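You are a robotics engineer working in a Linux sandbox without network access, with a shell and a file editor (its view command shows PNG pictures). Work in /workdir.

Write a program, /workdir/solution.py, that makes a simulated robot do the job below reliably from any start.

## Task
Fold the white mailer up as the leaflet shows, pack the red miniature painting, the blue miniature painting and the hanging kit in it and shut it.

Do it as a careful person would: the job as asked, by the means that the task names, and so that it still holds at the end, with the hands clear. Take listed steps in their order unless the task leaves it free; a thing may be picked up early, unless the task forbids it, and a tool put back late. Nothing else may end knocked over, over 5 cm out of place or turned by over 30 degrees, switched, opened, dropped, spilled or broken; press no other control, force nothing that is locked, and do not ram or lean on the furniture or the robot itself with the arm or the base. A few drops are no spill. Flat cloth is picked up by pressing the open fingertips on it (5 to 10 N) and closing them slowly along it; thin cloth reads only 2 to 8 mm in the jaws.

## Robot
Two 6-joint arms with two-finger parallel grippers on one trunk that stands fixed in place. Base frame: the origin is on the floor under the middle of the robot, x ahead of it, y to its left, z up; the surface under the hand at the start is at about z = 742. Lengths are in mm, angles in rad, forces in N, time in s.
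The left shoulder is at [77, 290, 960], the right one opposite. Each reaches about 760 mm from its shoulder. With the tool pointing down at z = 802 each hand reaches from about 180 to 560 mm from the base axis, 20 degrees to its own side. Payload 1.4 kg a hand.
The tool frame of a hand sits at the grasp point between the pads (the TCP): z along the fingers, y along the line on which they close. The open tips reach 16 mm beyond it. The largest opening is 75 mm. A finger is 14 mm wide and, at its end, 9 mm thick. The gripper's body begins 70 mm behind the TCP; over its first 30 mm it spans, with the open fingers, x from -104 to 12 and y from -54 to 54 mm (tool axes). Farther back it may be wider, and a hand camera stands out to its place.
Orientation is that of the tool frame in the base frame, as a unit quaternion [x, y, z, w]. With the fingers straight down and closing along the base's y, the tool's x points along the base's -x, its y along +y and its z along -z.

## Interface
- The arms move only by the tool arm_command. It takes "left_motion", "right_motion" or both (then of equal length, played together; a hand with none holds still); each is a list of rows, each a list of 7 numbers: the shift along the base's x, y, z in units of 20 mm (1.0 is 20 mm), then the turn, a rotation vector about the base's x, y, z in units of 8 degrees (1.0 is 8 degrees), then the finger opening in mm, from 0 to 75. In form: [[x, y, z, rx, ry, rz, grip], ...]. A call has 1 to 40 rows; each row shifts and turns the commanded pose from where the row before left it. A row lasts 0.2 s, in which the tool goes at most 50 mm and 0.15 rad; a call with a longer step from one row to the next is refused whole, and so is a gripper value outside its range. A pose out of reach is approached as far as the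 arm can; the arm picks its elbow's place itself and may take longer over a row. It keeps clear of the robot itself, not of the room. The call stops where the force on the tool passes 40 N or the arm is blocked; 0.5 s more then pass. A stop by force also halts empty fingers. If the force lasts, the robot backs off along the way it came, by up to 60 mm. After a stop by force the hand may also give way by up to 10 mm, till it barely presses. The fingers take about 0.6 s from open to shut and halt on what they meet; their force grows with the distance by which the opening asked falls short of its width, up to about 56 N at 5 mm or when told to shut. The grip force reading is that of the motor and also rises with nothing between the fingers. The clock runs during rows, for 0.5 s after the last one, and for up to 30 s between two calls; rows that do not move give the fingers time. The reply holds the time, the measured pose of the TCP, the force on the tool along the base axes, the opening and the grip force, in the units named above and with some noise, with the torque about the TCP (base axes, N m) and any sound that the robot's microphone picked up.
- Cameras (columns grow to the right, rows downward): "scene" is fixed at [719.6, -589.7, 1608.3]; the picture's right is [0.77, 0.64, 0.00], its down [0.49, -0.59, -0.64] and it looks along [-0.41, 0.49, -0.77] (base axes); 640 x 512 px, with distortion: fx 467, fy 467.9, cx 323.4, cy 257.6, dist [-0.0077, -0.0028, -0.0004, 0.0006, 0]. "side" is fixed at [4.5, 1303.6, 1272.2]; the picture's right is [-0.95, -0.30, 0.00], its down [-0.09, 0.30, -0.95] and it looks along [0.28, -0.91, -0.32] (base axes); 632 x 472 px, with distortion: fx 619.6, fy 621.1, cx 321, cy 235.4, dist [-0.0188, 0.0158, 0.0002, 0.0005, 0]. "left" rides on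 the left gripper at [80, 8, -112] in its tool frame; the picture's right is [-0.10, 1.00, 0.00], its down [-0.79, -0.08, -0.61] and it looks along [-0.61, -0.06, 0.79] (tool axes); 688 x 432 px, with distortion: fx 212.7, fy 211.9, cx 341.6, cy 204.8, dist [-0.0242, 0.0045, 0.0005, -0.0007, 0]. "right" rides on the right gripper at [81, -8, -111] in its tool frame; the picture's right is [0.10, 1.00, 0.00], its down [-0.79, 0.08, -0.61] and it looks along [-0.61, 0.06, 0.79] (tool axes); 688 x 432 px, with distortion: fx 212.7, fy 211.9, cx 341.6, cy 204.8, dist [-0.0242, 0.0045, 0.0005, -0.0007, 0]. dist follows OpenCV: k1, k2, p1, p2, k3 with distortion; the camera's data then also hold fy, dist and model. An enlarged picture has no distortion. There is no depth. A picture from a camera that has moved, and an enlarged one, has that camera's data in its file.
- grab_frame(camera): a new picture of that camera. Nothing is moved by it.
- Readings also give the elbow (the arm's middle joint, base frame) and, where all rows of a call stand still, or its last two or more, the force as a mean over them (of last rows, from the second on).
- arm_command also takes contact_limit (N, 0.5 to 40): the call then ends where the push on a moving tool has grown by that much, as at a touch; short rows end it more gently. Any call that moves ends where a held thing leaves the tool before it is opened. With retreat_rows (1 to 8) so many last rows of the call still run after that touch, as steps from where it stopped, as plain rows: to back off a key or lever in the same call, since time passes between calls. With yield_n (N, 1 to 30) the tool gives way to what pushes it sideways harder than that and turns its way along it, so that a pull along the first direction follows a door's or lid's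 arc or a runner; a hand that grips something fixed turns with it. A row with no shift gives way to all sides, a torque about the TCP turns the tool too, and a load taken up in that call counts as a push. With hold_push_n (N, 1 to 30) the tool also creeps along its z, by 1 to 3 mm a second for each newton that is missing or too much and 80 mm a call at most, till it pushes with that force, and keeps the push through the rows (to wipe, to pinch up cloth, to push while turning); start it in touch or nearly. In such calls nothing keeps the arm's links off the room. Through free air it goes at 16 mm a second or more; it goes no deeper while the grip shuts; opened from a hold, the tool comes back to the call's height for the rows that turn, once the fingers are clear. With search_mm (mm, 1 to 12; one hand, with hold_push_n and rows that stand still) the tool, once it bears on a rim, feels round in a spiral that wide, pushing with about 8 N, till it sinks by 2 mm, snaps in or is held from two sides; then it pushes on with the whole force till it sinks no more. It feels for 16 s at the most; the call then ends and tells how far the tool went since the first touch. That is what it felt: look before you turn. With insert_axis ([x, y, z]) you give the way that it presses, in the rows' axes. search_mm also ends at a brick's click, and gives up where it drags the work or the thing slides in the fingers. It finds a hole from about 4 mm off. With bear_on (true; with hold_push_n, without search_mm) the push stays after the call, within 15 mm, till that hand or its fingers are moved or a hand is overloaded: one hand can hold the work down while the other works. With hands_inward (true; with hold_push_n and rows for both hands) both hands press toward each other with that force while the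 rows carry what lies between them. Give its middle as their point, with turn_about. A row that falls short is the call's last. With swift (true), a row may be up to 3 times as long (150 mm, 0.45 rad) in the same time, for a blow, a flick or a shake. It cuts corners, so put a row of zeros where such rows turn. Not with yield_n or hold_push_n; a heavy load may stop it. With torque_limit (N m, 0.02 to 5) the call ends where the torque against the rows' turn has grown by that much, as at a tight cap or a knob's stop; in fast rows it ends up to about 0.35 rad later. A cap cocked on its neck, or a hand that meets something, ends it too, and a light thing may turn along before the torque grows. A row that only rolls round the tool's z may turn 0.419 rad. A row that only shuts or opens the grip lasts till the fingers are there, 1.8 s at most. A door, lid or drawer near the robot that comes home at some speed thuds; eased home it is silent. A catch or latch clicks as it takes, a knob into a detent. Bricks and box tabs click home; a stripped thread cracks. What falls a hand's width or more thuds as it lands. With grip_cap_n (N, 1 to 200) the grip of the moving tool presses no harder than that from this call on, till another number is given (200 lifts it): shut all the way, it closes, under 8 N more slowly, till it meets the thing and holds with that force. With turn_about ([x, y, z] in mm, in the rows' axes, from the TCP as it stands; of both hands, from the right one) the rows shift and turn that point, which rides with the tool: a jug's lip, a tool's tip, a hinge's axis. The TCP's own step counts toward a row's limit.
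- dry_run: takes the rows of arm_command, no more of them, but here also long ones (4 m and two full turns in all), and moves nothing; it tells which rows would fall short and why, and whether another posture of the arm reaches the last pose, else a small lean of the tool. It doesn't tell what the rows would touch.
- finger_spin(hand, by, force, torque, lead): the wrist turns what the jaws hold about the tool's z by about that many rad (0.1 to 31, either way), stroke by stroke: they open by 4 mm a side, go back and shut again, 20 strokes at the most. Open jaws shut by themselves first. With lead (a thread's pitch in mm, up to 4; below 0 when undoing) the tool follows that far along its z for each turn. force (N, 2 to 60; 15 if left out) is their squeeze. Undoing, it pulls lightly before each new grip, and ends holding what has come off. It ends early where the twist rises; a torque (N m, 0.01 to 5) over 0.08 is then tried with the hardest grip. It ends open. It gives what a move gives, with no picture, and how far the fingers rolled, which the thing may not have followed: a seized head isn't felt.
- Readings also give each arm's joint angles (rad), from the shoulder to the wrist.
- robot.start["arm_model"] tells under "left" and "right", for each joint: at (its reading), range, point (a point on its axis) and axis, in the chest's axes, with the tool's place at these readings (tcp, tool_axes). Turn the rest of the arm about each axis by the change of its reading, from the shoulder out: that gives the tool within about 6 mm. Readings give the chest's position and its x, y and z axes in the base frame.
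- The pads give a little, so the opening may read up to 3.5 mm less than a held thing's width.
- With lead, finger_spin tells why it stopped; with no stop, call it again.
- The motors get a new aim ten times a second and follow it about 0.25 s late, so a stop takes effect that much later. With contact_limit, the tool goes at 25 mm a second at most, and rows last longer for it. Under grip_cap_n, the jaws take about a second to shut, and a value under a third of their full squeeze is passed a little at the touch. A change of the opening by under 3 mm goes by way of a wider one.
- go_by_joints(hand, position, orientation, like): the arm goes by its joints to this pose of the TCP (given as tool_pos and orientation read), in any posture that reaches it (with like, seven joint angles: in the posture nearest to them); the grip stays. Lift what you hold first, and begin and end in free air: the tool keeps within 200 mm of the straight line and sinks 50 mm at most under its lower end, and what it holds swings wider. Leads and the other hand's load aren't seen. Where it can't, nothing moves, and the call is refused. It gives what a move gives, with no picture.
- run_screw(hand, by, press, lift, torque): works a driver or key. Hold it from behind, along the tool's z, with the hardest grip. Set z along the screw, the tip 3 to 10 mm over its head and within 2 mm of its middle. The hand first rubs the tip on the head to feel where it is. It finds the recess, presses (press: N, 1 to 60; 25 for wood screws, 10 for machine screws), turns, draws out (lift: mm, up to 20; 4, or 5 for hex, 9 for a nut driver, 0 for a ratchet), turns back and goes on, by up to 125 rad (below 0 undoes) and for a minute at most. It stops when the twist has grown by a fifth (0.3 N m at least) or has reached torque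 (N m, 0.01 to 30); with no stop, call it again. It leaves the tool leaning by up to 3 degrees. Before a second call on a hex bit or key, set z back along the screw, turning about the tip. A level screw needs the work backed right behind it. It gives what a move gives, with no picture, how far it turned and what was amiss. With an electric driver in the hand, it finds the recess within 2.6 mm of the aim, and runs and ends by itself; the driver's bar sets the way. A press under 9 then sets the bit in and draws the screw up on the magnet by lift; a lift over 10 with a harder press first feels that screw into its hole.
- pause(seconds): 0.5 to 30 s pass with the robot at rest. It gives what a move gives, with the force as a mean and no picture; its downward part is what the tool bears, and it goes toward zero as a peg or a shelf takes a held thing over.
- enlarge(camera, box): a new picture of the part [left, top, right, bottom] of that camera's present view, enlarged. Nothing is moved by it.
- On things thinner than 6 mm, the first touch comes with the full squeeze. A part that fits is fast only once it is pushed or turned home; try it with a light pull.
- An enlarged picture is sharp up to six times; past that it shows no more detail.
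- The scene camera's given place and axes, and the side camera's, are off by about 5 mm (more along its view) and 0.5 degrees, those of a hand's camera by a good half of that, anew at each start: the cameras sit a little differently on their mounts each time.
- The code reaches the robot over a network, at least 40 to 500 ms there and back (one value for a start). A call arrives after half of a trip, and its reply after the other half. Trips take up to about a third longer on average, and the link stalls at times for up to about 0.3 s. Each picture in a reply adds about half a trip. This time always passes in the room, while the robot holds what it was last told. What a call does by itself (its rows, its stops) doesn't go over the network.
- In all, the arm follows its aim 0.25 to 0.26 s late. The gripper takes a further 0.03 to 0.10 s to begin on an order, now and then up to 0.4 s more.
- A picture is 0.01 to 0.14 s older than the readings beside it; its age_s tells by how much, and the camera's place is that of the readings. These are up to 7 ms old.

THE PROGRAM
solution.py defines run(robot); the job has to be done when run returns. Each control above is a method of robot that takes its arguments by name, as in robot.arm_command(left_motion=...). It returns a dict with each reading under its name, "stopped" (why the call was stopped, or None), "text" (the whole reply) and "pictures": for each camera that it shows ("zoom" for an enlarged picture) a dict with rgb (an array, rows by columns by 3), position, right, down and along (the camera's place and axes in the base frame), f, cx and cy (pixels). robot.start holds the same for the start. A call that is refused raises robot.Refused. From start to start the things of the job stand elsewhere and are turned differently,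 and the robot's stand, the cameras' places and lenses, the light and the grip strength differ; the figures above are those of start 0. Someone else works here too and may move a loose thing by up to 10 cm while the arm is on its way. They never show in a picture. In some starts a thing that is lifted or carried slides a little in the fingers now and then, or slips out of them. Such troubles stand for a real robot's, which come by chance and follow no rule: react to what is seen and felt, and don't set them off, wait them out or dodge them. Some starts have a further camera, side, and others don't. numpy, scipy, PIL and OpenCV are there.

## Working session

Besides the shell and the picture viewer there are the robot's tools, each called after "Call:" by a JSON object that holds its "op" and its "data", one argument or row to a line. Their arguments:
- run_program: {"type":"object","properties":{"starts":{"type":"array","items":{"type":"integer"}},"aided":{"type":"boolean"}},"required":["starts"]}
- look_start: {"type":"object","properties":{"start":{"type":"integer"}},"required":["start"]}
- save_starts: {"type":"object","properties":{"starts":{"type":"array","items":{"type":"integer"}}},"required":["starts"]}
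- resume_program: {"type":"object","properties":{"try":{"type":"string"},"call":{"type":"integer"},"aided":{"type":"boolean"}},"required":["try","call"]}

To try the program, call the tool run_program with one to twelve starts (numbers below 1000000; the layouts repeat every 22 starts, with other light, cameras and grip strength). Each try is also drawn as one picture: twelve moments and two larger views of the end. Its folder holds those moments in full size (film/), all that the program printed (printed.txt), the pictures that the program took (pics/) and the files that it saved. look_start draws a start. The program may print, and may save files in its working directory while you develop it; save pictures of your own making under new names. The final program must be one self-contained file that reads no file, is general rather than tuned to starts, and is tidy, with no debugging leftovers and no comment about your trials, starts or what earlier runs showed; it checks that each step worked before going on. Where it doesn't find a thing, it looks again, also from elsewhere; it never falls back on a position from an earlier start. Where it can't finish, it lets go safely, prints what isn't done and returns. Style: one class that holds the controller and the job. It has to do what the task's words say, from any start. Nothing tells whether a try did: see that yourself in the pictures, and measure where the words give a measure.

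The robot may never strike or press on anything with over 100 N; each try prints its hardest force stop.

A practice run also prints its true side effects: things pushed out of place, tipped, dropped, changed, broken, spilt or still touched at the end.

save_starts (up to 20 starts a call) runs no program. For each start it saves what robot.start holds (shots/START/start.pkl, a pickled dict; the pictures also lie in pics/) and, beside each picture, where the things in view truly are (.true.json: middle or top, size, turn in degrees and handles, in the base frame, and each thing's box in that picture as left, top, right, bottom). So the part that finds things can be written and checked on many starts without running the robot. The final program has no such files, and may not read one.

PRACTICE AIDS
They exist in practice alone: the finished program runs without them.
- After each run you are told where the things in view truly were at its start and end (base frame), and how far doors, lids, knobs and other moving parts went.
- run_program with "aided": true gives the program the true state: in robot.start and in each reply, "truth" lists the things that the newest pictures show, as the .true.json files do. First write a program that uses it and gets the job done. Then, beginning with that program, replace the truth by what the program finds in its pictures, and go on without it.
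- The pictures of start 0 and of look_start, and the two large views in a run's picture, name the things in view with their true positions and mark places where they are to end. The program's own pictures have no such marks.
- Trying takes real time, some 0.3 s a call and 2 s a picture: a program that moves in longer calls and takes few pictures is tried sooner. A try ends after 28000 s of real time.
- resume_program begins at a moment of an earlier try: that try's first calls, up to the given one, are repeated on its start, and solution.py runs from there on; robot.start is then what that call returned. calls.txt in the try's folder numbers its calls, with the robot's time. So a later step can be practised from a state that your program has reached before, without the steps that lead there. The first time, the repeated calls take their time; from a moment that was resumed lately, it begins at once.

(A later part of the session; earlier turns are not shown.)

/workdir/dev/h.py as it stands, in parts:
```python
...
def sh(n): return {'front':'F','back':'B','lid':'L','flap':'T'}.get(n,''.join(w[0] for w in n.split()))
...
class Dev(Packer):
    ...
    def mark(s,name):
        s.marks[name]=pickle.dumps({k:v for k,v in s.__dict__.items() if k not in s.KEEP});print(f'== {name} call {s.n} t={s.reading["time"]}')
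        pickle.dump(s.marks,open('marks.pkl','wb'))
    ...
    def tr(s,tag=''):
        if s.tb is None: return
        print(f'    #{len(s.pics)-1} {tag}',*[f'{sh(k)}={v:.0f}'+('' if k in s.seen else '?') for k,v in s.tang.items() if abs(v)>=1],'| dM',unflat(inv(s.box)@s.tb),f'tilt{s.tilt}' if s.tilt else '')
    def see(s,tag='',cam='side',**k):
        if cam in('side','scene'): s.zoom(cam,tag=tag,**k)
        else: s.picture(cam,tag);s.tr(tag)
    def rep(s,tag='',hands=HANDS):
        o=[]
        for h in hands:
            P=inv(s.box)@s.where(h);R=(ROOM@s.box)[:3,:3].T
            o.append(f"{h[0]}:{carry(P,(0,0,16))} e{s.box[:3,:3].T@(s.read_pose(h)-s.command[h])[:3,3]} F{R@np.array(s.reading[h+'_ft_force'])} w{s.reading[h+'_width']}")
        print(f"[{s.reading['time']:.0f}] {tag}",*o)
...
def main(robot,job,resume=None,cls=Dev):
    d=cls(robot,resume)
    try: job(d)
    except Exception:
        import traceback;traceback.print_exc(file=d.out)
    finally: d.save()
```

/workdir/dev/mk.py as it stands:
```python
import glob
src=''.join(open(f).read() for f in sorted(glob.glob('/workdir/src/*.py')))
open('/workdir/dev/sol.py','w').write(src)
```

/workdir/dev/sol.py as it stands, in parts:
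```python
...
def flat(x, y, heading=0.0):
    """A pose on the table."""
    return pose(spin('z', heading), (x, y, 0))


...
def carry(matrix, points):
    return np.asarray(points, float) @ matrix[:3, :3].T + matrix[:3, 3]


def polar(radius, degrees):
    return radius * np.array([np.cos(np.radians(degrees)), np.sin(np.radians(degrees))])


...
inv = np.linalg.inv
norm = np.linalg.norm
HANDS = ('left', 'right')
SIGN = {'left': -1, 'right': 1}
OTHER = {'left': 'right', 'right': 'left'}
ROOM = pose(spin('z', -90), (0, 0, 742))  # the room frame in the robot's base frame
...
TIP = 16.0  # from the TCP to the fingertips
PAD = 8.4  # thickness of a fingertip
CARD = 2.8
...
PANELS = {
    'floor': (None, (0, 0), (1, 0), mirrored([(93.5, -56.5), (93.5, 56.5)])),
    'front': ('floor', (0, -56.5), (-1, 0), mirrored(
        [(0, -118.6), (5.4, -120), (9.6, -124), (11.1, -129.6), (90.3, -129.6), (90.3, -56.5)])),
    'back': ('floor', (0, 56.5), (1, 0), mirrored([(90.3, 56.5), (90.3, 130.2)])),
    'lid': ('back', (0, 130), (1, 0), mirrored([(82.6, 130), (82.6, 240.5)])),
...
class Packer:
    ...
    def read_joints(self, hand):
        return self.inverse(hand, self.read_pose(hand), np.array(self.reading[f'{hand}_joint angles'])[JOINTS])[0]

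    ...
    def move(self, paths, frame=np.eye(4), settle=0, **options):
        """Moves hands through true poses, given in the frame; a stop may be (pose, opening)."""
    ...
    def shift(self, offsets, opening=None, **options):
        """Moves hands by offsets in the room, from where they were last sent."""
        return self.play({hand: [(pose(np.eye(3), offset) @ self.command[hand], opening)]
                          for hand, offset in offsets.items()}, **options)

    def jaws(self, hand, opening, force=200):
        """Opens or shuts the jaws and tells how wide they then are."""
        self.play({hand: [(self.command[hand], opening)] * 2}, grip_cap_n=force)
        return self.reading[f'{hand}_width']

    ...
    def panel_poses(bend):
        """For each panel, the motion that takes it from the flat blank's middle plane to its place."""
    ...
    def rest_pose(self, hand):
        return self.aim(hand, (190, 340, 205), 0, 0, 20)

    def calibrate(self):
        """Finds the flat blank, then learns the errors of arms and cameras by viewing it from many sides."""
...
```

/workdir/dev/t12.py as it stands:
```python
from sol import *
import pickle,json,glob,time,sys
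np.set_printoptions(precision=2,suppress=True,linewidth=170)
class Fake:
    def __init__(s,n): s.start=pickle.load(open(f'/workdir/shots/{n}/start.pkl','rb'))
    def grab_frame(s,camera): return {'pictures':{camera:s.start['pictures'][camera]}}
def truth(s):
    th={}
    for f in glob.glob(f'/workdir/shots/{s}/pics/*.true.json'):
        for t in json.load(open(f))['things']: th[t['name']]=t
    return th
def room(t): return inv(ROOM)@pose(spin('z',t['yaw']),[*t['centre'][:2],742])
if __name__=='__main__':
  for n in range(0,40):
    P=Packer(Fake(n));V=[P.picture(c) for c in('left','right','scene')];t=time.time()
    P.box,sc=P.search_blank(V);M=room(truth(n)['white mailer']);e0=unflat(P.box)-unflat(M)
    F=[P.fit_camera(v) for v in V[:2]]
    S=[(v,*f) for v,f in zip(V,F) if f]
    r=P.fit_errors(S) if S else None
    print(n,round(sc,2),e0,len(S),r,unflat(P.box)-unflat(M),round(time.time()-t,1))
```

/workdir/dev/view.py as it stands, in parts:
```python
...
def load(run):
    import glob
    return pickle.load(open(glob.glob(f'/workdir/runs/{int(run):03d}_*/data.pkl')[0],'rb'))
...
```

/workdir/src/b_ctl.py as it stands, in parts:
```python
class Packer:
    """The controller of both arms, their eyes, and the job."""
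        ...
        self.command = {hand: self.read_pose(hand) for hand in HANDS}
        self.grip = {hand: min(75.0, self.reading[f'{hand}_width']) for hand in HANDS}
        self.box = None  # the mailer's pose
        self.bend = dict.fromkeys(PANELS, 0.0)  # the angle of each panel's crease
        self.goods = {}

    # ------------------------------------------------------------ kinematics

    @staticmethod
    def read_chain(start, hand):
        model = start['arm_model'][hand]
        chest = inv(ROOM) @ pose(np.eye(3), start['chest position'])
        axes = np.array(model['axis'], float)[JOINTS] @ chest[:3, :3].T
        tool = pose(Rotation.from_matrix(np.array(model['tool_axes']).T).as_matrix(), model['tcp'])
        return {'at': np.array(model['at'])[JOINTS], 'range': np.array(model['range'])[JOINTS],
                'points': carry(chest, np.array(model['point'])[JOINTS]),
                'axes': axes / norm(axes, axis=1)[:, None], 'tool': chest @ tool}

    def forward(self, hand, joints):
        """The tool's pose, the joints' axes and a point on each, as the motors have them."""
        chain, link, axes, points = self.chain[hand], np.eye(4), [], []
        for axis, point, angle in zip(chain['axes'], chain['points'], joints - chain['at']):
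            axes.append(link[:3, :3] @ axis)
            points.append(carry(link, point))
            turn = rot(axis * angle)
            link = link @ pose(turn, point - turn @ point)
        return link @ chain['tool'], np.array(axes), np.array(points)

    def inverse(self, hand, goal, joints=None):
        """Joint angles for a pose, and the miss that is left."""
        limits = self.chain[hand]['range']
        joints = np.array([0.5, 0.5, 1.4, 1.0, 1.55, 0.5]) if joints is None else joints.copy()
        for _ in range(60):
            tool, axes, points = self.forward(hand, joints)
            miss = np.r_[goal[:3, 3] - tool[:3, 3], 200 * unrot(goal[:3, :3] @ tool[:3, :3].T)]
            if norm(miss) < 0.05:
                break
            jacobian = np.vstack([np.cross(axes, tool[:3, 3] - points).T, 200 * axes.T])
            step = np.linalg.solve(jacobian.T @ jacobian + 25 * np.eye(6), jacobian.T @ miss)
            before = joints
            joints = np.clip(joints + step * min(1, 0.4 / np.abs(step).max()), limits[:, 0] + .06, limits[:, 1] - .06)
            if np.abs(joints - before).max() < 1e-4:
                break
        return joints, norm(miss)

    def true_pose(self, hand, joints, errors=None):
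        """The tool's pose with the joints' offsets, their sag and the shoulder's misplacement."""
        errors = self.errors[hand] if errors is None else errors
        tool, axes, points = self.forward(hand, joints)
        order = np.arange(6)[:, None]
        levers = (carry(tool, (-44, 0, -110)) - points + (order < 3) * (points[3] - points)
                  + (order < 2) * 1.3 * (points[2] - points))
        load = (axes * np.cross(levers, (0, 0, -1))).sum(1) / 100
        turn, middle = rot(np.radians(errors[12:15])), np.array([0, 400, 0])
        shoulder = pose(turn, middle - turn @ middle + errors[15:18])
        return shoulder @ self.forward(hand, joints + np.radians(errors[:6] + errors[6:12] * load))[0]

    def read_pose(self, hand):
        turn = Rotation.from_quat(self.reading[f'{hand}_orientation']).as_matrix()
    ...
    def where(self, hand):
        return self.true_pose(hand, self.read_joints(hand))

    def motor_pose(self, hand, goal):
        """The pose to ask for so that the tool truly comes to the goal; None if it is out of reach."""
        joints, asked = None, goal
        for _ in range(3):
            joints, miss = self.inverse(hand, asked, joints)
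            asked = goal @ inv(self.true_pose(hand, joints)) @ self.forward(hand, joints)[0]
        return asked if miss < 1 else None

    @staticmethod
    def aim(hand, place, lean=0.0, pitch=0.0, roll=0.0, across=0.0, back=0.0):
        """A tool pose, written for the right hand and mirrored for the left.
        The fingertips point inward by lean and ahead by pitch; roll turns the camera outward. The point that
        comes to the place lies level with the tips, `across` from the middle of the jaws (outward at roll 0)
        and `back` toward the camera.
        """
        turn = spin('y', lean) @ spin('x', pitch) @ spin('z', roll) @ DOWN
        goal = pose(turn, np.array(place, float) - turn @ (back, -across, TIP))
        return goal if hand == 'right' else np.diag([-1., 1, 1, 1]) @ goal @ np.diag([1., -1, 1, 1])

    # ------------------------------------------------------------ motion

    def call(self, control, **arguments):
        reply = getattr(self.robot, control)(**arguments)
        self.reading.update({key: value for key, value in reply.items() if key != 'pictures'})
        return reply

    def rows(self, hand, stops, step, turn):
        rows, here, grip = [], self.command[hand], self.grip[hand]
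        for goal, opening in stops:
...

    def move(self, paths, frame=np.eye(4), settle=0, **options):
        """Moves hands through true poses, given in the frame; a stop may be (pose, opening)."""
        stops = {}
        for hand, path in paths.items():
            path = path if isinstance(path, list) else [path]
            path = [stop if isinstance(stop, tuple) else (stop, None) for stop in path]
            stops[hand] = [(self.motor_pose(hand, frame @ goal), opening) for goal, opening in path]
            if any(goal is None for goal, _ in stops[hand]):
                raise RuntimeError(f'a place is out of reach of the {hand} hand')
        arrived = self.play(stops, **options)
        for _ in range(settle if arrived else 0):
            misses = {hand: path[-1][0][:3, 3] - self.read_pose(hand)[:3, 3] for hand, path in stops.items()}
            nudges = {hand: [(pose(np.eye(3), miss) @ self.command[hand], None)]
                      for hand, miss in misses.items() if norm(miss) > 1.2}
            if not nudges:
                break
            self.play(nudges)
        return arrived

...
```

View /tmp/v.png

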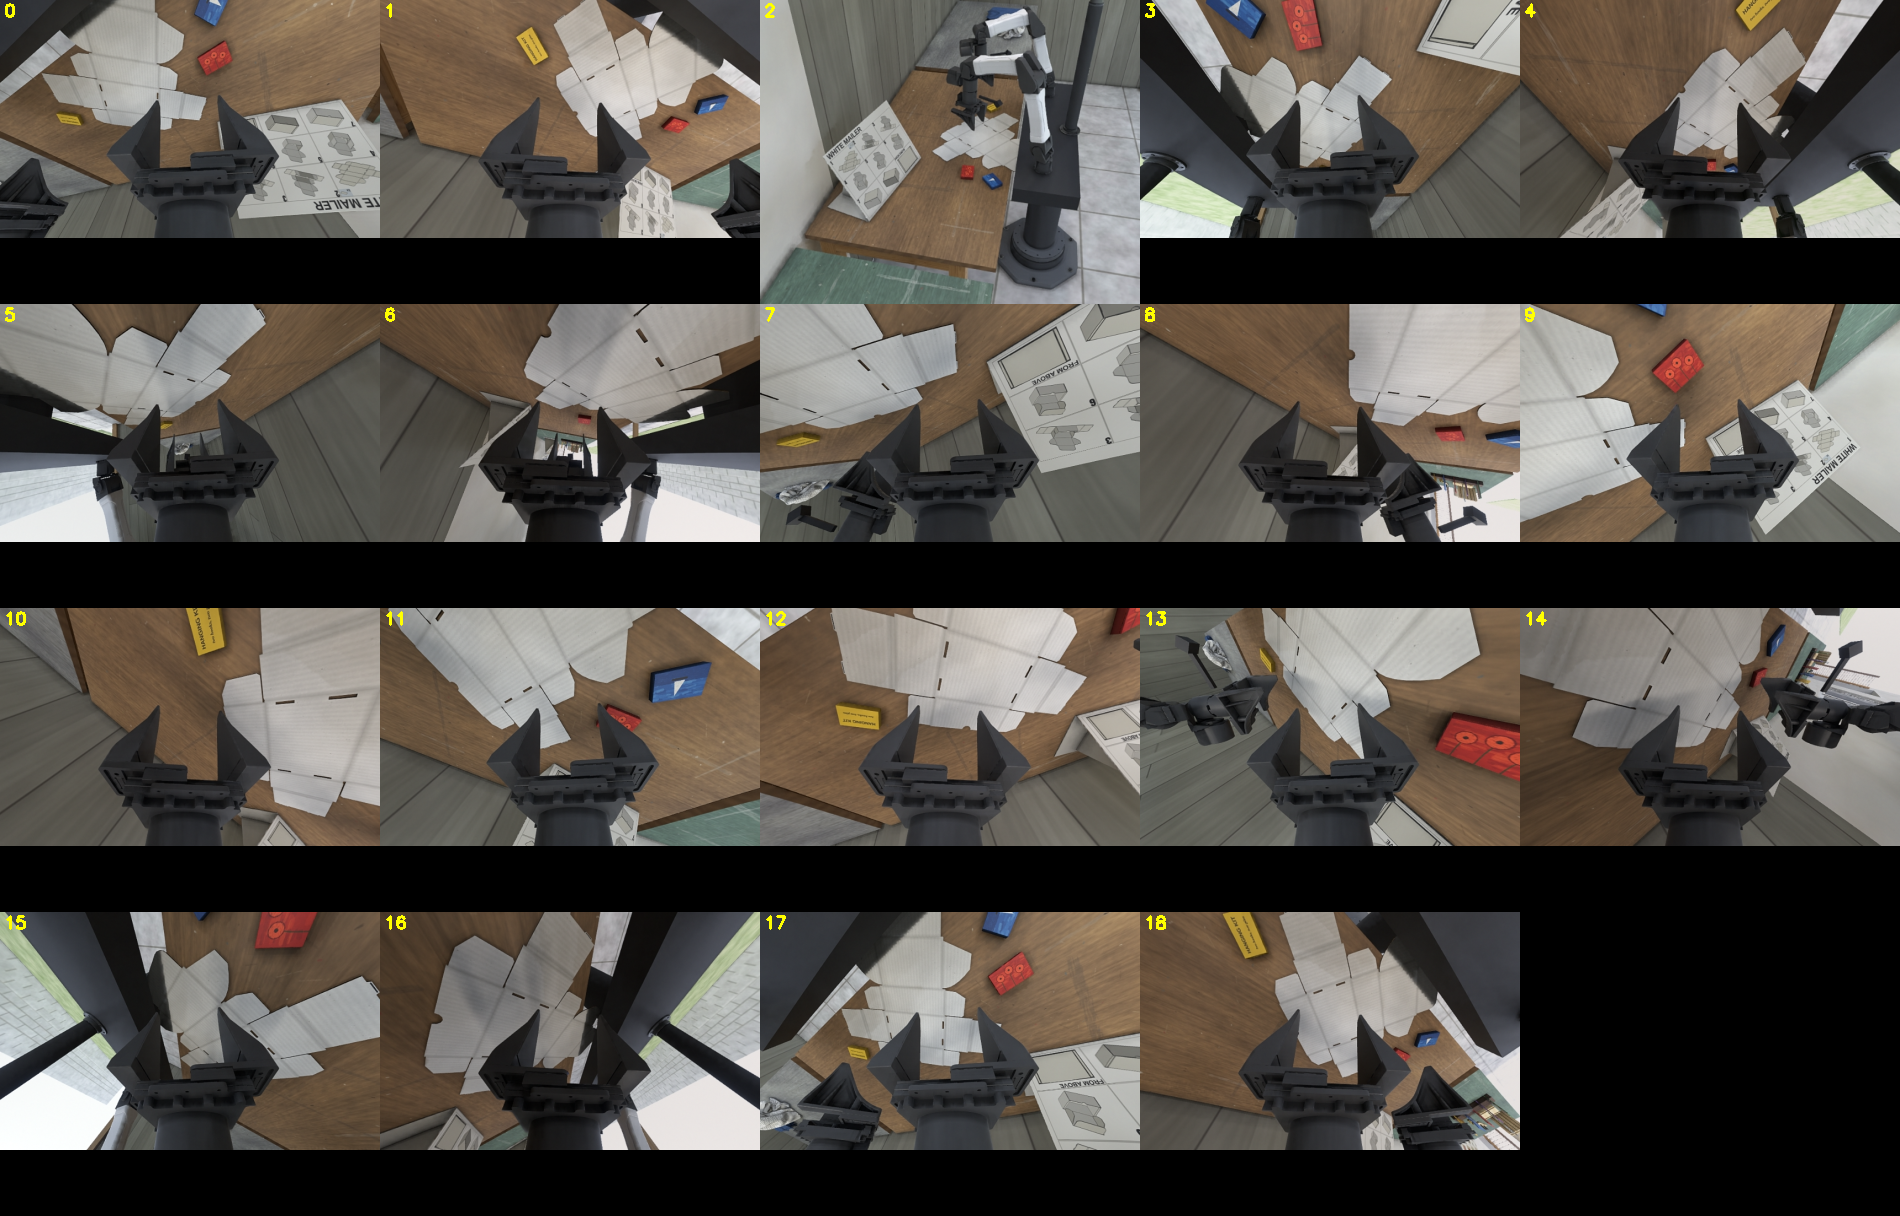

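```bash
cd /workdir/src; python3 - <<'E'
s=open('b_ctl.py').read()
s=s.replace('''        """The pose to ask for so that the tool truly comes to the goal; None if it is out of reach."""
''','''        """The pose to ask for so that the tool truly comes as near to the goal as it can, and the miss."""
''').replace("        return asked if miss < 1 else None\n","        return self.forward(hand, joints)[0], miss\n")
s=s.replace('''            stops[hand] = [(self.motor_pose(hand, frame @ goal), opening) for goal, opening in path]
            if any(goal is None for goal, _ in stops[hand]):
                raise RuntimeError(f'a place is out of reach of the {hand} hand')
''','''            asked, misses = zip(*(self.motor_pose(hand, frame @ goal) for goal, _ in path))
            if max(misses) > slack:
                raise RuntimeError(f'a place is out of reach of the {hand} hand')
            stops[hand] = list(zip(asked, (opening for _, opening in path)))
''').replace("settle=0, **options","settle=0, slack=30, **options")
s=s.replace('''    # ------------------------------------------------------------ motion
''','''    @staticmethod
    def finger_points(opening, spacing=9):
        points = []
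        for z in np.arange(TIP, -67, -spacing):
            slope = np.interp(-z, (-16, 15, 37, 49), (-6, -35, -59, -98))
            thick = np.interp(-z, (-16, 55), (PAD, 21))
            points += [(x, side * (opening / 2 + depth), z) for side in (-1, 1) for depth in (0, thick)
                       for x in np.linspace(slope, 6, int((6 - slope) / spacing) + 2)]
        return np.array(points)

    def hull(self, hand, goal, opening):
        """The arm at a pose as parts made of balls (middles, radius); None if it is out of reach."""
        joints, miss = self.inverse(hand, goal)
        if miss > 1:
            return None
        _, axes, points = self.forward(hand, joints)

        def block(low, high):
            return carry(goal, list(itertools.product(*(np.linspace(a, b, int((b - a) / 15) + 2)
                                                        for a, b in zip(low, high)))))

        return {'fingers': (carry(goal, self.finger_points(opening)), 0),
                'body': (block((-101, -51, -97), (9, 51, -73)), 4),
                'camera': (block((76, -17, -134), (100, 17, -110)), 4),
                'bracket': (carry(goal, np.linspace((-20, 0, -150), (80, 0, -135), 8)), 10),
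                'motor': (carry(goal, np.linspace((-44, 0, -110), (-44, 0, -200), 7)), 32),
                'wrist': (np.r_[np.linspace(points[4] - 20 * axes[4], points[4], 3),
                                np.linspace(points[3] - 20 * axes[3], points[3] + 20 * axes[3], 4)], 35),
                'forearm': (np.linspace(points[2], points[3], 12), 30)}

    @staticmethod
    def gap(one, other):
        """The distance between two hulls."""
        return min(cdist(a, b).min() - r - s for a, r in one.values() for b, s in other.values())

    @staticmethod
    def trunk_gap(hull):
        low, high = np.array([-400, -110, 98]), np.array([400, 145, 131])
        return min(norm(np.maximum(0, np.maximum(low - points, points - high)), axis=1).min() - radius
                   for part, (points, radius) in hull.items() if part != 'forearm')

    # ------------------------------------------------------------ motion
''')
open('b_ctl.py','w').write(s)
E
cd ../dev; python3 mk.py; cat > pl.py <<'E'
from t12 import *
from h import sh
P=Packer(Fake(0));aim=P.aim
def pdist(F,o,X):
    Y=(X-F[:3,3])@F[:3,:3];o=np.array(o,float);e=np.roll(o,-1,0)-o
    d=Y[:,None,:2]-o[None];t=np.clip((d*e).sum(2)/(e*e).sum(1),0,1)
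    dd=np.linalg.norm(d-t[...,None]*e,axis=2).min(1)
    a=o[None];b=np.roll(o,-1,0)[None];y=Y[:,None,1];x=Y[:,None,0]
    cr=((a[...,1]>y)!=(b[...,1]>y))&(x<a[...,0]+(y-a[...,1])*(b[...,0]-a[...,0])/(b[...,1]-a[...,1]+1e-9))
    ins=cr.sum(1)%2==1
    return np.hypot(np.where(ins,0,dd),Y[:,2])-1.4
LONG={sh(k):k for k in PANELS}
def bends(a):
    b=dict.fromkeys(PANELS,0.)
    for k,v in a.items():
        for kk in ([k] if k in LONG else ['l'+k,'r'+k]): b[LONG[kk]]=v
    return b
CY=385
def check(h,G,w,ang={},other=None,skip=(),M=None):
    M=flat(0,CY) if M is None else M;H=P.hull(h,M@G,w)
    if H is None:return {'ik':-1}
    q=P.inverse(h,M@G)[0];rg=P.chain[h]['range']
    F=P.panel_poses(bends(ang));out={'slab':P.trunk_gap(H)-18,'lim':np.degrees(np.minimum(q-rg[:,0],rg[:,1]-q).min()-.06)*3}
    H['fingers']=(carry(M@G,P.finger_points(w,4)),0)
    out['table']=min(p[:,2].min()-r for k,(p,r) in H.items() if k!='fingers')
    z=H['fingers'][0][:,2].min()
    if z<-2: out['tipz']=z
    for k in PANELS:
        if sh(k) in skip or abs(F[k][2,2]-1)<1e-6:continue
        d,j=min((pdist(M@F[k],PANELS[k][3],p).min()-r,j) for j,(p,r) in H.items());out[sh(k)+'/'+j[:3]]=d
    if other is not None:
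        O=P.hull(OTHER[h],M@other[0],other[1]);out['oth']=-99 if O is None else P.gap(H,O)-15
    return out
def brief(c,lim=12): return ' '.join(f'{k}:{v:.0f}' for k,v in c.items() if v<lim) or 'ok'
def scan(f,a,b,ok=10):
    print('     '+''.join(f'{j:>10}' for j in b))
    for i in a:
        row=''
        for j in b:
            c=f(i,j);k=min(c,key=c.get);row+=f"{'.' if k=='ik' else 'ok' if c[k]>ok else k[:7]+str(round(c[k])):>10}"
        print(f'{i:>5}'+row)
E
cat > /tmp/s.py <<'E'
import sys;sys.path.insert(0,'/workdir/dev')
from pl import *
def tipB(a,r=52,x=78,off=9): 
    y,z=polar(r,a)+polar(off,a-90);return (x,56.5+y,1.4+z)
for a in(30,60,90,130):
  for roll in(0,45):
    print('B',a,'roll',roll);scan(lambda l,p:check('right',aim('right',tipB(a),l,p,roll),0,dict(B=a),skip=('B','rbe')),(35,45,55,62),(-45,-30,-15,0,15,30))
E
python3 /tmp/s.py
```

```text
B 30 roll 0
            -45       -30       -15         0        15        30
   35         .         .         .  rw/bod-2  rw/fin-1    L/fin5
   45         .         .         .  rw/bod-2   L/fin-1    L/fin4
   55         .         .         .  rw/bod-2  rw/fin-1    L/fin6
   62         .         .         .  rw/bod-2   rw/fin0    table5
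B 30 roll 45
            -45       -30       -15         0        15        30
   35         .         .         .   rw/fin0  rw/fin-1    L/fin3
   45         .         .  rw/bod-5  rw/fin-1  rw/fin-1   rw/fin5
   55         .         .  rw/bod-2  rw/bod-4  rw/fin-1   table-6
   62         .         .  rw/bod-5  rw/fin-1   table-7  table-20
B 60 roll 0
            -45       -30       -15         0        15        30
   35         .         .  rw/bod-5 rw/mot-22  rw/bod-5  rw/fin-1
   45         .         .  rw/bod-5 rw/mot-12  rw/bod-5  rw/fin-1
   55         .         .  rw/bod-5  rw/bod-3  rw/bod-3  rw/fin-1
   62         .         .  rw/bod-3  rw/bod-5  rw/fin-1  rw/fin-1
B 60 roll 45
            -45       -30       -15         0        15        30
   35         .         . rw/mot-17  rw/mot-7  rw/bod-4  rw/fin-1
   45         .         . rw/mot-15 rw/mot-12  rw/bod-5  rw/fin-1
   55         .         . rw/mot-13 rw/mot-12  rw/bod-5  rw/fin-1
   62         .         .  rw/mot-4  rw/bod-5  rw/fin-1  rw/fin-1
B 90 roll 0
            -45       -30       -15         0        15        30
   35         .         .    L/fin6  rw/bod-5 rw/mot-12 rw/mot-15
   45         .         .    L/fin6  rw/bod-5  rw/bod-5  rw/mot-4
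   55         .         .    L/fin7  rw/bod-5  rw/bod-5  rw/bod-4
   62         .         .    L/fin8  rw/bod-5  rw/bod-5  rw/bod-1
B 90 roll 45
            -45       -30       -15         0        15        30
   35         .         .  rw/bod-5  rw/bod-3 rw/mot-18  rw/bod-5
   45         .         .  rw/bod-5  rw/bod-2 rw/mot-20  rw/mot-5
   55         .         .  rw/bod-5  rw/bod-2 rw/mot-12  rw/bod-3
   62         .         .  rw/bod-5  rw/bod-2  rw/bod-5  rw/bod-2
B 130 roll 0
            -45       -30       -15         0        15        30
   35         .         .        ok        ok   L/fin10  rw/bod-5
   45         .         .        ok        ok        ok  rw/bod-4
   55         .         .        ok        ok  rw/fin10  rw/bod-5
   62         .         .        ok        ok        ok  rw/bod-4
B 130 roll 45
            -45       -30       -15         0        15        30
   35         .         .        ok    L/fin8    L/fin4   L/bod-5
   45         .         .        ok    L/fin8   rw/bod2  rw/bod-5
   55         .         .        ok    L/fin8  rw/bod-2  rw/bod-5
   62         .         .        ok    L/fin9  rw/bod-5  rw/bod-4
```

```bash
cd /workdir/src; cat > e_fold.py <<'E'
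    # ------------------------------------------------------------ folding

    @staticmethod
    def sided(hand, x, y, heading=0.0):
        """A frame on the table, written for the right hand and mirrored for the left."""
        return flat(SIGN[hand] * x, y, SIGN[hand] * heading)

    def pry_poses(self, hand, pitch, roll, top):
        """Poses that pry up an edge at the origin, whose panel lies toward the middle: above, pressed, tilted."""
        heel = -(37.5 + PAD) * np.sign(np.cos(np.radians(roll)))
        return [self.aim(hand, (-75 - PAD + 4.5, 0, z), lean, pitch, roll, heel)
                for z, lean in ((22, 3), (-40, 3), (-40, -8), (-40, -top))]

    def pry(self, hand, frame, pitch=0.0, roll=0.0, top=32):
        """Lifts a flat panel by its edge: one finger stands on the card, the other pinches the edge and rises."""
        above, pressed, started, tilted = self.pry_poses(hand, pitch, roll, top)
        self.move({hand: (above, 75)}, frame, settle=2)
        self.move({hand: pressed}, frame, step=12)
        self.jaws(hand, 50, 10)
        self.move({hand: started}, frame, turn=0.03)
        self.move({hand: tilted}, frame, turn=0.05)
        self.jaws(hand, 75)
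        self.shift({hand: (0, 0, 85)})

    def hold(self, hand, place, lean=0.0, pitch=0.0, roll=0.0, depth=25):
        """Presses shut fingertips on the mailer's floor."""
        self.move({hand: (self.aim(hand, (*place, 20), lean, pitch, roll), 0)}, self.box, settle=1)
        self.move({hand: self.aim(hand, (*place, -depth), lean, pitch, roll)}, self.box, step=12)

    @staticmethod
    def on_side(outer, rolled, along, off):
        """(x, z) of a point on the right side's inner wall, `off` from its outer face."""
        whole = outer + rolled
        return (np.array([93.5, CARD / 2]) + polar(73, outer) + polar(6.5, outer + rolled / 2)
                + polar(along, whole) + polar(off, whole - 90))

E
cd ../dev; python3 mk.py; cat > /workdir/solution.py <<'E'
import sys; sys.path.insert(0,'/workdir/dev')
from h import *
def run(robot): main(robot,job)
def job(d):
    d.calibrate();d.tr();d.mark('cal')
    h='right';A=d.aim;p=20
    d.move({'left':d.rest_pose('left')})
    d.move({h:A(h,(205,0,90),3,p)},d.box)
    d.pry(h,d.box@d.sided(h,244,0),p);d.see('pried');d.mark('pried')
    d.hold('left',(10,0),30,25);d.rep('hold')
    def at(o,u,r,off,lean,w):
        x,z=d.on_side(o,u,r,off);return (A(h,(x,0,z),lean,p,0,-(w/2+PAD/2)),w)
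    d.move({h:[(A(h,(290,0,70),20,p),0),A(h,(258,0,13),40,p,0,-PAD/2)]},d.box,settle=2);d.rep('start')
    d.move({h:A(h,(236,0,13),40,p,0,-PAD/2)},d.box,step=8);d.rep('under');d.see('under')
    d.move({h:[at(10,20,60,6,40,0),at(22,28,58,2,40,0),at(35,35,55,0,35,0)]},d.box,step=12);d.rep('a');d.see('a')
    d.move({h:[at(50,45,52,-2,30,40),at(70,60,52,-4,25,75),at(90,80,52,-5,20,75)]},d.box,step=12);d.rep('b');d.see('b');d.mark('b')
    d.move({h:[at(92,110,52,-5,10,75),at(92,140,52,-5,0,75)]},d.box,step=12);d.rep('c');d.see('c');d.mark('c')
    d.move({h:[at(92,160,52,-2,0,70)]},d.box,step=12);d.rep('d');d.see('d')
    d.move({h:(A(h,(90,0,24),0,p),30)},d.box,step=8);d.rep('e');d.see('e');d.mark('e')
    d.jaws(h,0,15);d.rep('shut');d.see('shut');d.see('shut',h)
    d.jaws(h,0,60);d.rep('shut');d.see('shut')
    d.jaws(h,50);d.see('open');d.shift({h:(0,0,120)});d.see('up');d.see('up',h);d.see('up','left')
E
```

```text
(no output)
```

Call:
{"op": "run_program", "data": {
  "starts": [1],
  "aided": true
}}

```text
start 1: the program ran to its end; ended at 85 s after 69 calls; force stops 2, the hardest at 48 N; side effects: art mailer is still touched; picture: runs/029_start1/film.png
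truly, at the start (base frame, mm): white mailer middle [373.0, 16.0, 743.0], turned -101.0 degrees; red miniature painting middle [353.0, 446.0, 750.0], turned 94.0 degrees; white mailer inside top [377.0, 15.0, 745.0], turned -101.0 degrees; blue miniature painting middle [550.0, 308.0, 750.0], turned -60.0 degrees; hanging kit middle [497.0, -234.0, 750.0], turned -132.0 degrees; white mailer left front ear middle [304.0, 146.0, 743.0], turned to -0.0 degrees (shut 90.0, open 0.0); white mailer left inner wall middle [411.0, 221.0, 743.0], turned to 0.0 degrees (shut 90.0, open 0.0); white mailer left wall top middle [404.0, 183.0, 743.0], turned to 0.0 degrees (shut 90.0, open 0.0); white mailer left outer wall middle [397.0, 144.0, 743.0], turned to -0.0 degrees (shut 90.0, open 0.0); white mailer left back ear middle [484.0, 112.0, 743.0], turned to 0.0 degrees (shut 90.0, open 0.0); white mailer front wall middle [282.0, 33.0, 743.0], turned to 0.0 degrees (shut 90.0, open 0.0); white mailer right inner wall middle [334.0, -190.0, 743.0], turned to 0.0 degrees (shut 90.0, open 0.0); white mailer back wall middle [464.0, -1.0, 743.0], turned to -0.0 degrees (shut 90.0, open 0.0); white mailer right wall top middle [342.0, -151.0, 743.0], turned to 0.0 degrees (shut 90.0, open 0.0); white mailer left lid wing middle [574.0, 89.0, 743.0], turned to 0.0 degrees (shut 90.0, open 0.0); white mailer right front ear middle [262.0, -81.0, 743.0], turned to -0.0 degrees (shut 90.0, open 0.0)
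truly, at the end (base frame, mm): white mailer middle [393.0, 5.0, 743.0], turned -101.0 degrees; red miniature painting middle [353.0, 446.0, 750.0], turned 94.0 degrees; white mailer inside top [397.0, 4.0, 745.0], turned -101.0 degrees; blue miniature painting middle [550.0, 308.0, 750.0], turned -60.0 degrees; hanging kit middle [497.0, -234.0, 750.0], turned -132.0 degrees; white mailer front wall middle [301.0, 22.0, 744.0], turned to 0.1 degrees (shut 90.0, open 0.0); white mailer back wall middle [484.0, -12.0, 743.0], turned to 0.0 degrees (shut 90.0, open 0.0); white mailer left outer wall middle [416.0, 133.0, 744.0], turned to 0.1 degrees (shut 90.0, open 0.0); white mailer left front ear middle [324.0, 135.0, 744.0], turned to 0.1 degrees (shut 90.0, open 0.0); white mailer right outer wall middle [369.0, -123.0, 744.0], turned to 0.0 degrees (shut 90.0, open 0.0); white mailer left back ear middle [504.0, 102.0, 744.0], turned to 0.1 degrees (shut 90.0, open 0.0); white mailer right front ear middle [281.0, -91.0, 744.0], turned to 0.0 degrees (shut 90.0, open 0.0); white mailer left wall top middle [424.0, 172.0, 744.0], turned to -0.0 degrees (shut 90.0, open 0.0); white mailer right back ear middle [461.0, -125.0, 744.0], turned to 0.0 degrees (shut 90.0, open 0.0); white mailer right wall top middle [361.0, -162.0, 744.0], turned to -0.4 degrees (shut 90.0, open 0.0); white mailer lid middle [574.0, -29.0, 743.0], turned to -0.0 degrees (shut 90.0, open 0.0)
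truly, parts that move: white mailer left front ear turns from 90 (shut) to 0 (open) degrees: -0 at the start, -0 to 0.2 on the way, 0.1 at the end; white mailer left inner wall turns from 90 (shut) to 0 (open) degrees: 0 at the start, 0 to 0 on the way, 0 at the end; white mailer left wall top turns from 90 (shut) to 0 (open) degrees: 0 at the start, 0 to 0 on the way, -0 at the end; white mailer left outer wall turns from 90 (shut) to 0 (open) degrees: -0 at the start, -0 to 0.1 on the way, 0.1 at the end; white mailer left back ear turns from 90 (shut) to 0 (open) degrees: 0 at the start, 0 to 0.1 on the way, 0.1 at the end; white mailer front wall turns from 90 (shut) to 0 (open) degrees: 0 at the start, 0 to 0.1 on the way, 0.1 at the end; white mailer right inner wall turns from 90 (shut) to 0 (open) degrees: 0 at the start, 0 to 0.9 on the way, 0.3 at the end; white mailer back wall turns from 90 (shut) to 0 (open) degrees: -0 at the start, -0 to -0 on the way, 0 at the end
```

```bash
cd /workdir; ./v 19: 5 380
```

```text
/workdir/runs/029_start1
   calibrated 18 [1.7 0.7 3.1 3.5 1.2 1.7 2.6 1.9 2.1 1.9 2.8 3.4 1.9 2.5 2.1 2.6 2.7 2.5] {'left': array([ 0.1, -1. ,  1.2, -1.5,  1.2, -0.6,  0. ,  0.1, -0.1,  0.8,  0.5,  0. ,  0.4,  0.3,  0. ,  0. , -0.2,  1.6, -0.1,  0. ,  0. ,  0.4,  0.4, -0.4]), 'right': array([-0.2, -0.8,  0.8, -1.5, -0.9, -1.9,  0. ,  0. , -0.1,  0.7,  0.5,  0. ,  0.1, -0.1, -0. , -0. ,  0.2, -0.3, -0.3, -0.1, -0.2,  1.5,  2.4,  3.8])} [-18.5 374.4 -10.3]
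    #18  | dM [ 2.7 -0.9 -0.7] 
== cal call 28 t=36.5
   !! 33 stopped in row 6 (right hand): the force on the tool passed its limit at 48 N (the readings are from after the stop); the commanded pose is now the measured one []
   !! 35 stopped in row 6 (right hand): the force on the tool passed its limit at 46 N (the readings are from after the stop); the commanded pose is now the measured one []
    #19 pried | dM [-4.4 -1.2  0.3] 
== pried call 40 t=56.8
[62] hold l:[ 4.4 17.5  5.8] e[13.1 16.9 29.9] F[-3.2 -6.2 12.5] w0.2 r:[205.5   1.   62.4] e[ 1.9  0.8 -6.8] F[ 0.2  0.6 -0.4] w74.7
[66] start l:[ 4.6 17.8  6. ] e[13.3 17.1 30.1] F[-2.1 -3.7 11.5] w0.2 r:[261.5  -2.6   9.4] e[-1.2 -1.3 -7. ] F[-0.2 -1.8  1.2] w0.0
[68] under l:[ 4.6 17.8  6. ] e[13.3 17.1 30.1] F[-1.9 -3.  12.4] w0.2 r:[241.6   3.5   7.3] e[ 2.4  3.4 -3.3] F[ 4.3 -0.5  4.8] w0.0
    #20 under | dM [10.1 19.7 -0.7] 
[70] a l:[ 4.7 17.9  6. ] e[13.4 17.2 30.1] F[-2.1 -4.3 12.8] w0.2 r:[179.1  -2.3  90. ] e[-0.3 -2.2 -7.8] F[ 1.2 -3.  -1.7] w0.0
    #21 a | dM [10.1 19.7 -0.7] 
[74] b l:[ 4.8 17.9  6.1] e[13.5 17.2 30.2] F[-3.3 -4.1 12. ] w0.2 r:[75.1  1.2 64.9] e[-1.2  1.2 -4.4] F[ 1.4 -2.4  0.8] w75.2
    #22 b | dM [ 9.9 20.7 -0.7] 
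== b call 52 t=73.5
[75] c l:[ 4.9 18.   6.1] e[13.6 17.4 30.2] F[-2.7 -4.9 11.7] w0.2 r:[97.3  1.6 27.1] e[-0.9  1.5 -5.4] F[ 5.7 -3.4  0.3] w75.2
    #23 c | dM [ 9.9 20.7 -0.7] 
== c call 54 t=75.2
[76] d l:[ 4.9 18.   6.1] e[13.6 17.4 30.2] F[-2.8 -3.8 11.7] w0.2 r:[108.5   1.   19.6] e[-1.   0.9 -5.7] F[-1.4  0.1  1.3] w70.1
    #24 d | dM [ 9.9 20.7 -0.7] 
[78] e l:[ 4.7 18.2  6.1] e[13.4 17.5 30.2] F[-2.9 -3.6 11.4] w0.2 r:[89.4  0.6 20.5] e[-0.4  0.5 -3.7] F[ 4.  -2.1  0.9] w30.1
    #25 e | dM [ 9.9 20.7 -0.7] 
== e call 58 t=77.6
[80] shut l:[ 4.7 18.3  6.1] e[13.4 17.6 30.1] F[-2.7 -4.2 12.1] w0.2 r:[89.4  0.8 19.9] e[-0.5  0.7 -4.2] F[ 1.   0.3 -0.3] w0.0
    #26 shut | dM [ 9.9 20.7 -0.7] 
    #27 shut | dM [ 9.9 20.7 -0.7] 
[82] shut l:[ 4.8 18.3  6.1] e[13.5 17.7 30.1] F[-2.4 -4.3 13.5] w0.2 r:[89.4  0.8 19.9] e[-0.5  0.7 -4.2] F[0.3 1.1 0.2] w0.0
    #28 shut | dM [ 9.9 20.7 -0.7] 
    #29 open | dM [ 9.9 20.7 -0.7] 
    #30 up | dM [ 9.9 20.7 -0.7] 
    #31 up | dM [ 9.9 20.7 -0.7] 
    #32 up | dM [ 9.9 20.7 -0.7] 
```

View /tmp/v.png

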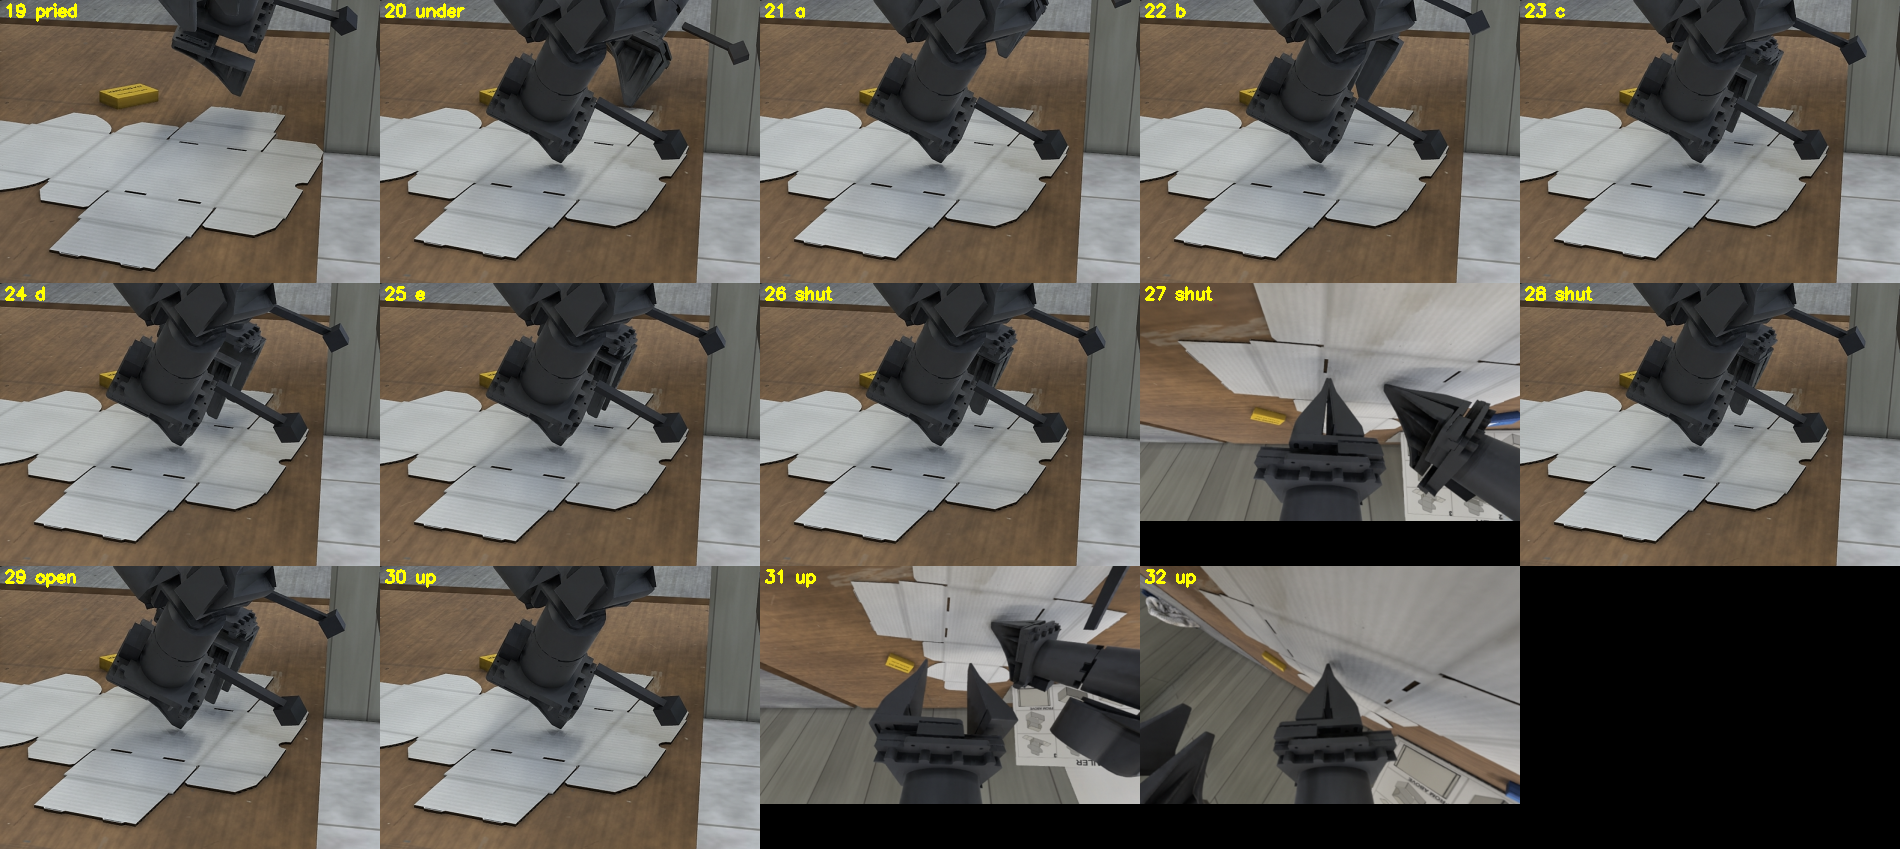

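```bash
cd /workdir/dev; cat > t13.py <<'E'
from t12 import *
import re
rows=[]
for f in sorted(glob.glob('/workdir/runs/0[012]*/data.pkl')):
    D=pickle.load(open(f,'rb'))
    if 'log' not in D: continue
    s=int(re.search(r'start(\d+)',f).group(1));P=Packer(Fake(s));prev={}
    for l in D['log']:
        r=l[1]
        if len(l)<3 or r.get('stopped'):continue
        if 'short by' in r['text']:break
        P.reading.update(r)
        for h in HANDS:
            q=P.read_joints(h);qc,e=P.inverse(h,inv(ROOM)@l[2][h],q)
            if e>.5:continue
            tool,ax,pt=P.forward(h,q);F=ROOM[:3,:3].T@r[h+'_ft_force'];Tq=ROOM[:3,:3].T@r[h+'_wrist_torque']
            tau=np.cross(ax,tool[:3,3]-pt)@F/1000+ax@Tq
            order=np.arange(6)[:,None]
            lev=(carry(tool,(-44,0,-110))-pt+(order<3)*(pt[3]-pt)+(order<2)*1.3*(pt[2]-pt));load=(ax*np.cross(lev,(0,0,-1))).sum(1)/100
            if h in prev and np.abs(qc-prev[h]).max()>1e-3: rows.append(np.r_[s,h=='right',np.degrees(q-qc),tau,np.degrees(qc-prev[h]),load,F,tool[2,3]])
            prev[h]=qc
R=np.array(rows);pickle.dump(R,open('/tmp/R.pkl','wb'));print(len(R))
for s in np.unique(R[:,0]):
  for h in(0,1):
    X=R[(R[:,0]==s)&(R[:,1]==h)]
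    if len(X)<15:continue
    print('start',s,'hand',h,len(X))
    for j in range(6):
        e,t,dq,ld=X[:,2+j],X[:,8+j],X[:,14+j],X[:,20+j]
        A=np.c_[t,ld,np.ones(len(e))];c=np.linalg.lstsq(A,e,rcond=None)[0]
        fr=(np.abs(dq)>3)&(X[:,29]>45);B=np.c_[-np.sign(dq),ld,np.ones(len(e))][fr]
        k=np.linalg.lstsq(B,e[fr],rcond=None)[0] if fr.sum()>4 else np.zeros(3)
        print('  j',j,'deg/Nm,load,c',c,'res',np.std(A@c-e).round(2),'range',np.ptp(e).round(1),'| fric,load,c',k,'res',np.std(B@k-e[fr]).round(2),fr.sum())
E
python3 t13.py
```

```text
451
start 1.0 hand 1 16
  j 0 deg/Nm,load,c [0.67 0.   0.03] res 0.2 range 2.7 | fric,load,c [0. 0. 0.] res nan 0
  j 1 deg/Nm,load,c [ 0.43 -1.32  9.25] res 0.36 range 2.4 | fric,load,c [0. 0. 0.] res 0.0 1
  j 2 deg/Nm,load,c [ 0.37 -0.07 -0.08] res 0.21 range 1.0 | fric,load,c [0. 0. 0.] res nan 0
  j 3 deg/Nm,load,c [ 4.43 15.39 -0.45] res 1.5 range 5.3 | fric,load,c [0. 0. 0.] res nan 0
  j 4 deg/Nm,load,c [   0.12 -116.67   45.88] res 0.26 range 3.7 | fric,load,c [0. 0. 0.] res nan 0
  j 5 deg/Nm,load,c [      0.6  -170201.08      -9.46] res 0.11 range 0.6 | fric,load,c [0. 0. 0.] res nan 0
start 33.0 hand 0 68
  j 0 deg/Nm,load,c [ 0.46  0.   -0.03] res 0.27 range 1.7 | fric,load,c [0.13 0.   0.14] res 0.12 24
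  j 1 deg/Nm,load,c [ 0.71 -0.12  0.77] res 0.47 range 6.3 | fric,load,c [ 0.37 -0.02  0.08] res 0.2 24
  j 2 deg/Nm,load,c [ 0.26  0.4  -1.88] res 0.59 range 3.0 | fric,load,c [ 0.15  0.21 -0.67] res 0.35 29
  j 3 deg/Nm,load,c [ 1.47 -0.57  0.23] res 1.74 range 8.5 | fric,load,c [ 0.14  0.26 -0.32] res 0.32 28
  j 4 deg/Nm,load,c [ 2.47 -0.08 -0.  ] res 0.6 range 5.5 | fric,load,c [ 0.22 -0.02  0.07] res 0.16 23
  j 5 deg/Nm,load,c [   1.2  1800.33    0.01] res 0.26 range 1.4 | fric,load,c [   0.16 -265.5     0.16] res 0.17 26
start 33.0 hand 1 305
  j 0 deg/Nm,load,c [0.6  0.   0.03] res 0.52 range 6.7 | fric,load,c [0.18 0.   0.  ] res 0.16 95
  j 1 deg/Nm,load,c [ 0.55 -0.09  0.9 ] res 0.91 range 12.8 | fric,load,c [ 0.4  -0.03  0.25] res 0.67 88
  j 2 deg/Nm,load,c [ 0.36  0.02 -0.21] res 1.32 range 17.7 | fric,load,c [ 0.19 -0.13  0.63] res 0.49 97
  j 3 deg/Nm,load,c [ 1.19 -3.04  0.82] res 2.19 range 24.6 | fric,load,c [ 0.24 -1.38  0.4 ] res 1.22 100
  j 4 deg/Nm,load,c [ 3.15 -0.02  0.03] res 1.05 range 12.8 | fric,load,c [ 0.23 -0.07  0.1 ] res 0.52 64
  j 5 deg/Nm,load,c [   2.19 2410.26   -0.08] res 0.68 range 7.4 | fric,load,c [   0.3  3222.33   -0.02] res 0.31 96
start 37.0 hand 0 27
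  j 0 deg/Nm,load,c [0.05 0.   0.02] res 0.2 range 0.8 | fric,load,c [0.13 0.   0.06] res 0.15 23
  j 1 deg/Nm,load,c [ 0.25 -0.11  0.96] res 0.43 range 1.6 | fric,load,c [ 0.42  0.03 -0.32] res 0.31 22
  j 2 deg/Nm,load,c [ 0.29  0.36 -1.63] res 0.46 range 2.2 | fric,load,c [ 0.39  0.38 -1.69] res 0.37 23
  j 3 deg/Nm,load,c [-0.4   0.86 -0.39] res 0.46 range 2.7 | fric,load,c [ 0.41  0.03 -0.07] res 0.41 26
  j 4 deg/Nm,load,c [-0.05  0.57 -0.02] res 0.29 range 1.2 | fric,load,c [ 0.24 -0.02  0.03] res 0.19 24
  j 5 deg/Nm,load,c [  -0.12 -310.18    0.13] res 0.27 range 1.0 | fric,load,c [   0.2  -169.87    0.1 ] res 0.2 27
start 37.0 hand 1 27
  j 0 deg/Nm,load,c [0.16 0.   0.06] res 0.22 range 0.9 | fric,load,c [0.18 0.   0.01] res 0.14 27
  j 1 deg/Nm,load,c [-0.15 -0.04  0.55] res 0.32 range 1.3 | fric,load,c [0.31 0.02 0.03] res 0.19 25
  j 2 deg/Nm,load,c [ 0.13 -0.36  1.44] res 0.29 range 1.1 | fric,load,c [ 0.1  -0.4   1.61] res 0.3 26
  j 3 deg/Nm,load,c [-0.18 -0.06  0.09] res 0.35 range 1.5 | fric,load,c [ 0.3  -0.56  0.31] res 0.29 23
  j 4 deg/Nm,load,c [ 0.03  0.82 -0.04] res 0.23 range 1.1 | fric,load,c [ 0.27 -0.29  0.09] res 0.15 26
  j 5 deg/Nm,load,c [   1.22 -348.35   -0.14] res 0.21 range 1.0 | fric,load,c [ 0.16  5.9  -0.06] res 0.18 25
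numpy/_core/_methods.py:222: RuntimeWarning: Degrees of freedom <= 0 for slice
  ret = _var(a, axis=axis, dtype=dtype, out=out, ddof=ddof,
numpy/_core/_methods.py:180: RuntimeWarning: invalid value encountered in divide
  arrmean = um.true_divide(arrmean, div, out=arrmean,
numpy/_core/_methods.py:214: RuntimeWarning: invalid value encountered in scalar divide
  ret = ret.dtype.type(ret / rcount)
```

```bash
cd /workdir/dev; cat > /tmp/s.py <<'E'
import pickle,numpy as np,cv2
R=pickle.load(open('/tmp/R.pkl','rb'));im=np.full((700,1500,3),255,np.uint8)
for j in range(6):
    e,t=R[:,2+j],R[:,8+j];ox,oy=250+500*(j%3),175+350*(j//3);sx=230/np.abs(t).max();sy=160/min(np.abs(e).max(),12)
    cv2.line(im,(ox-240,oy),(ox+240,oy),(200,200,200));cv2.line(im,(ox,oy-170),(ox,oy+170),(200,200,200))
    for a,b,h in zip(t,e,R[:,1]):cv2.circle(im,(int(ox+a*sx),int(oy-b*sy)),2,(255*int(h),0,255-255*int(h)),-1)
    cv2.putText(im,f'j{j} t{np.abs(t).max():.1f} e{160/sy:.1f}',(ox-230,oy-150),0,.6,(0,0,0))
cv2.imwrite('/tmp/v.png',im)
E
python3 /tmp/s.py
```

```text
(no output)
```

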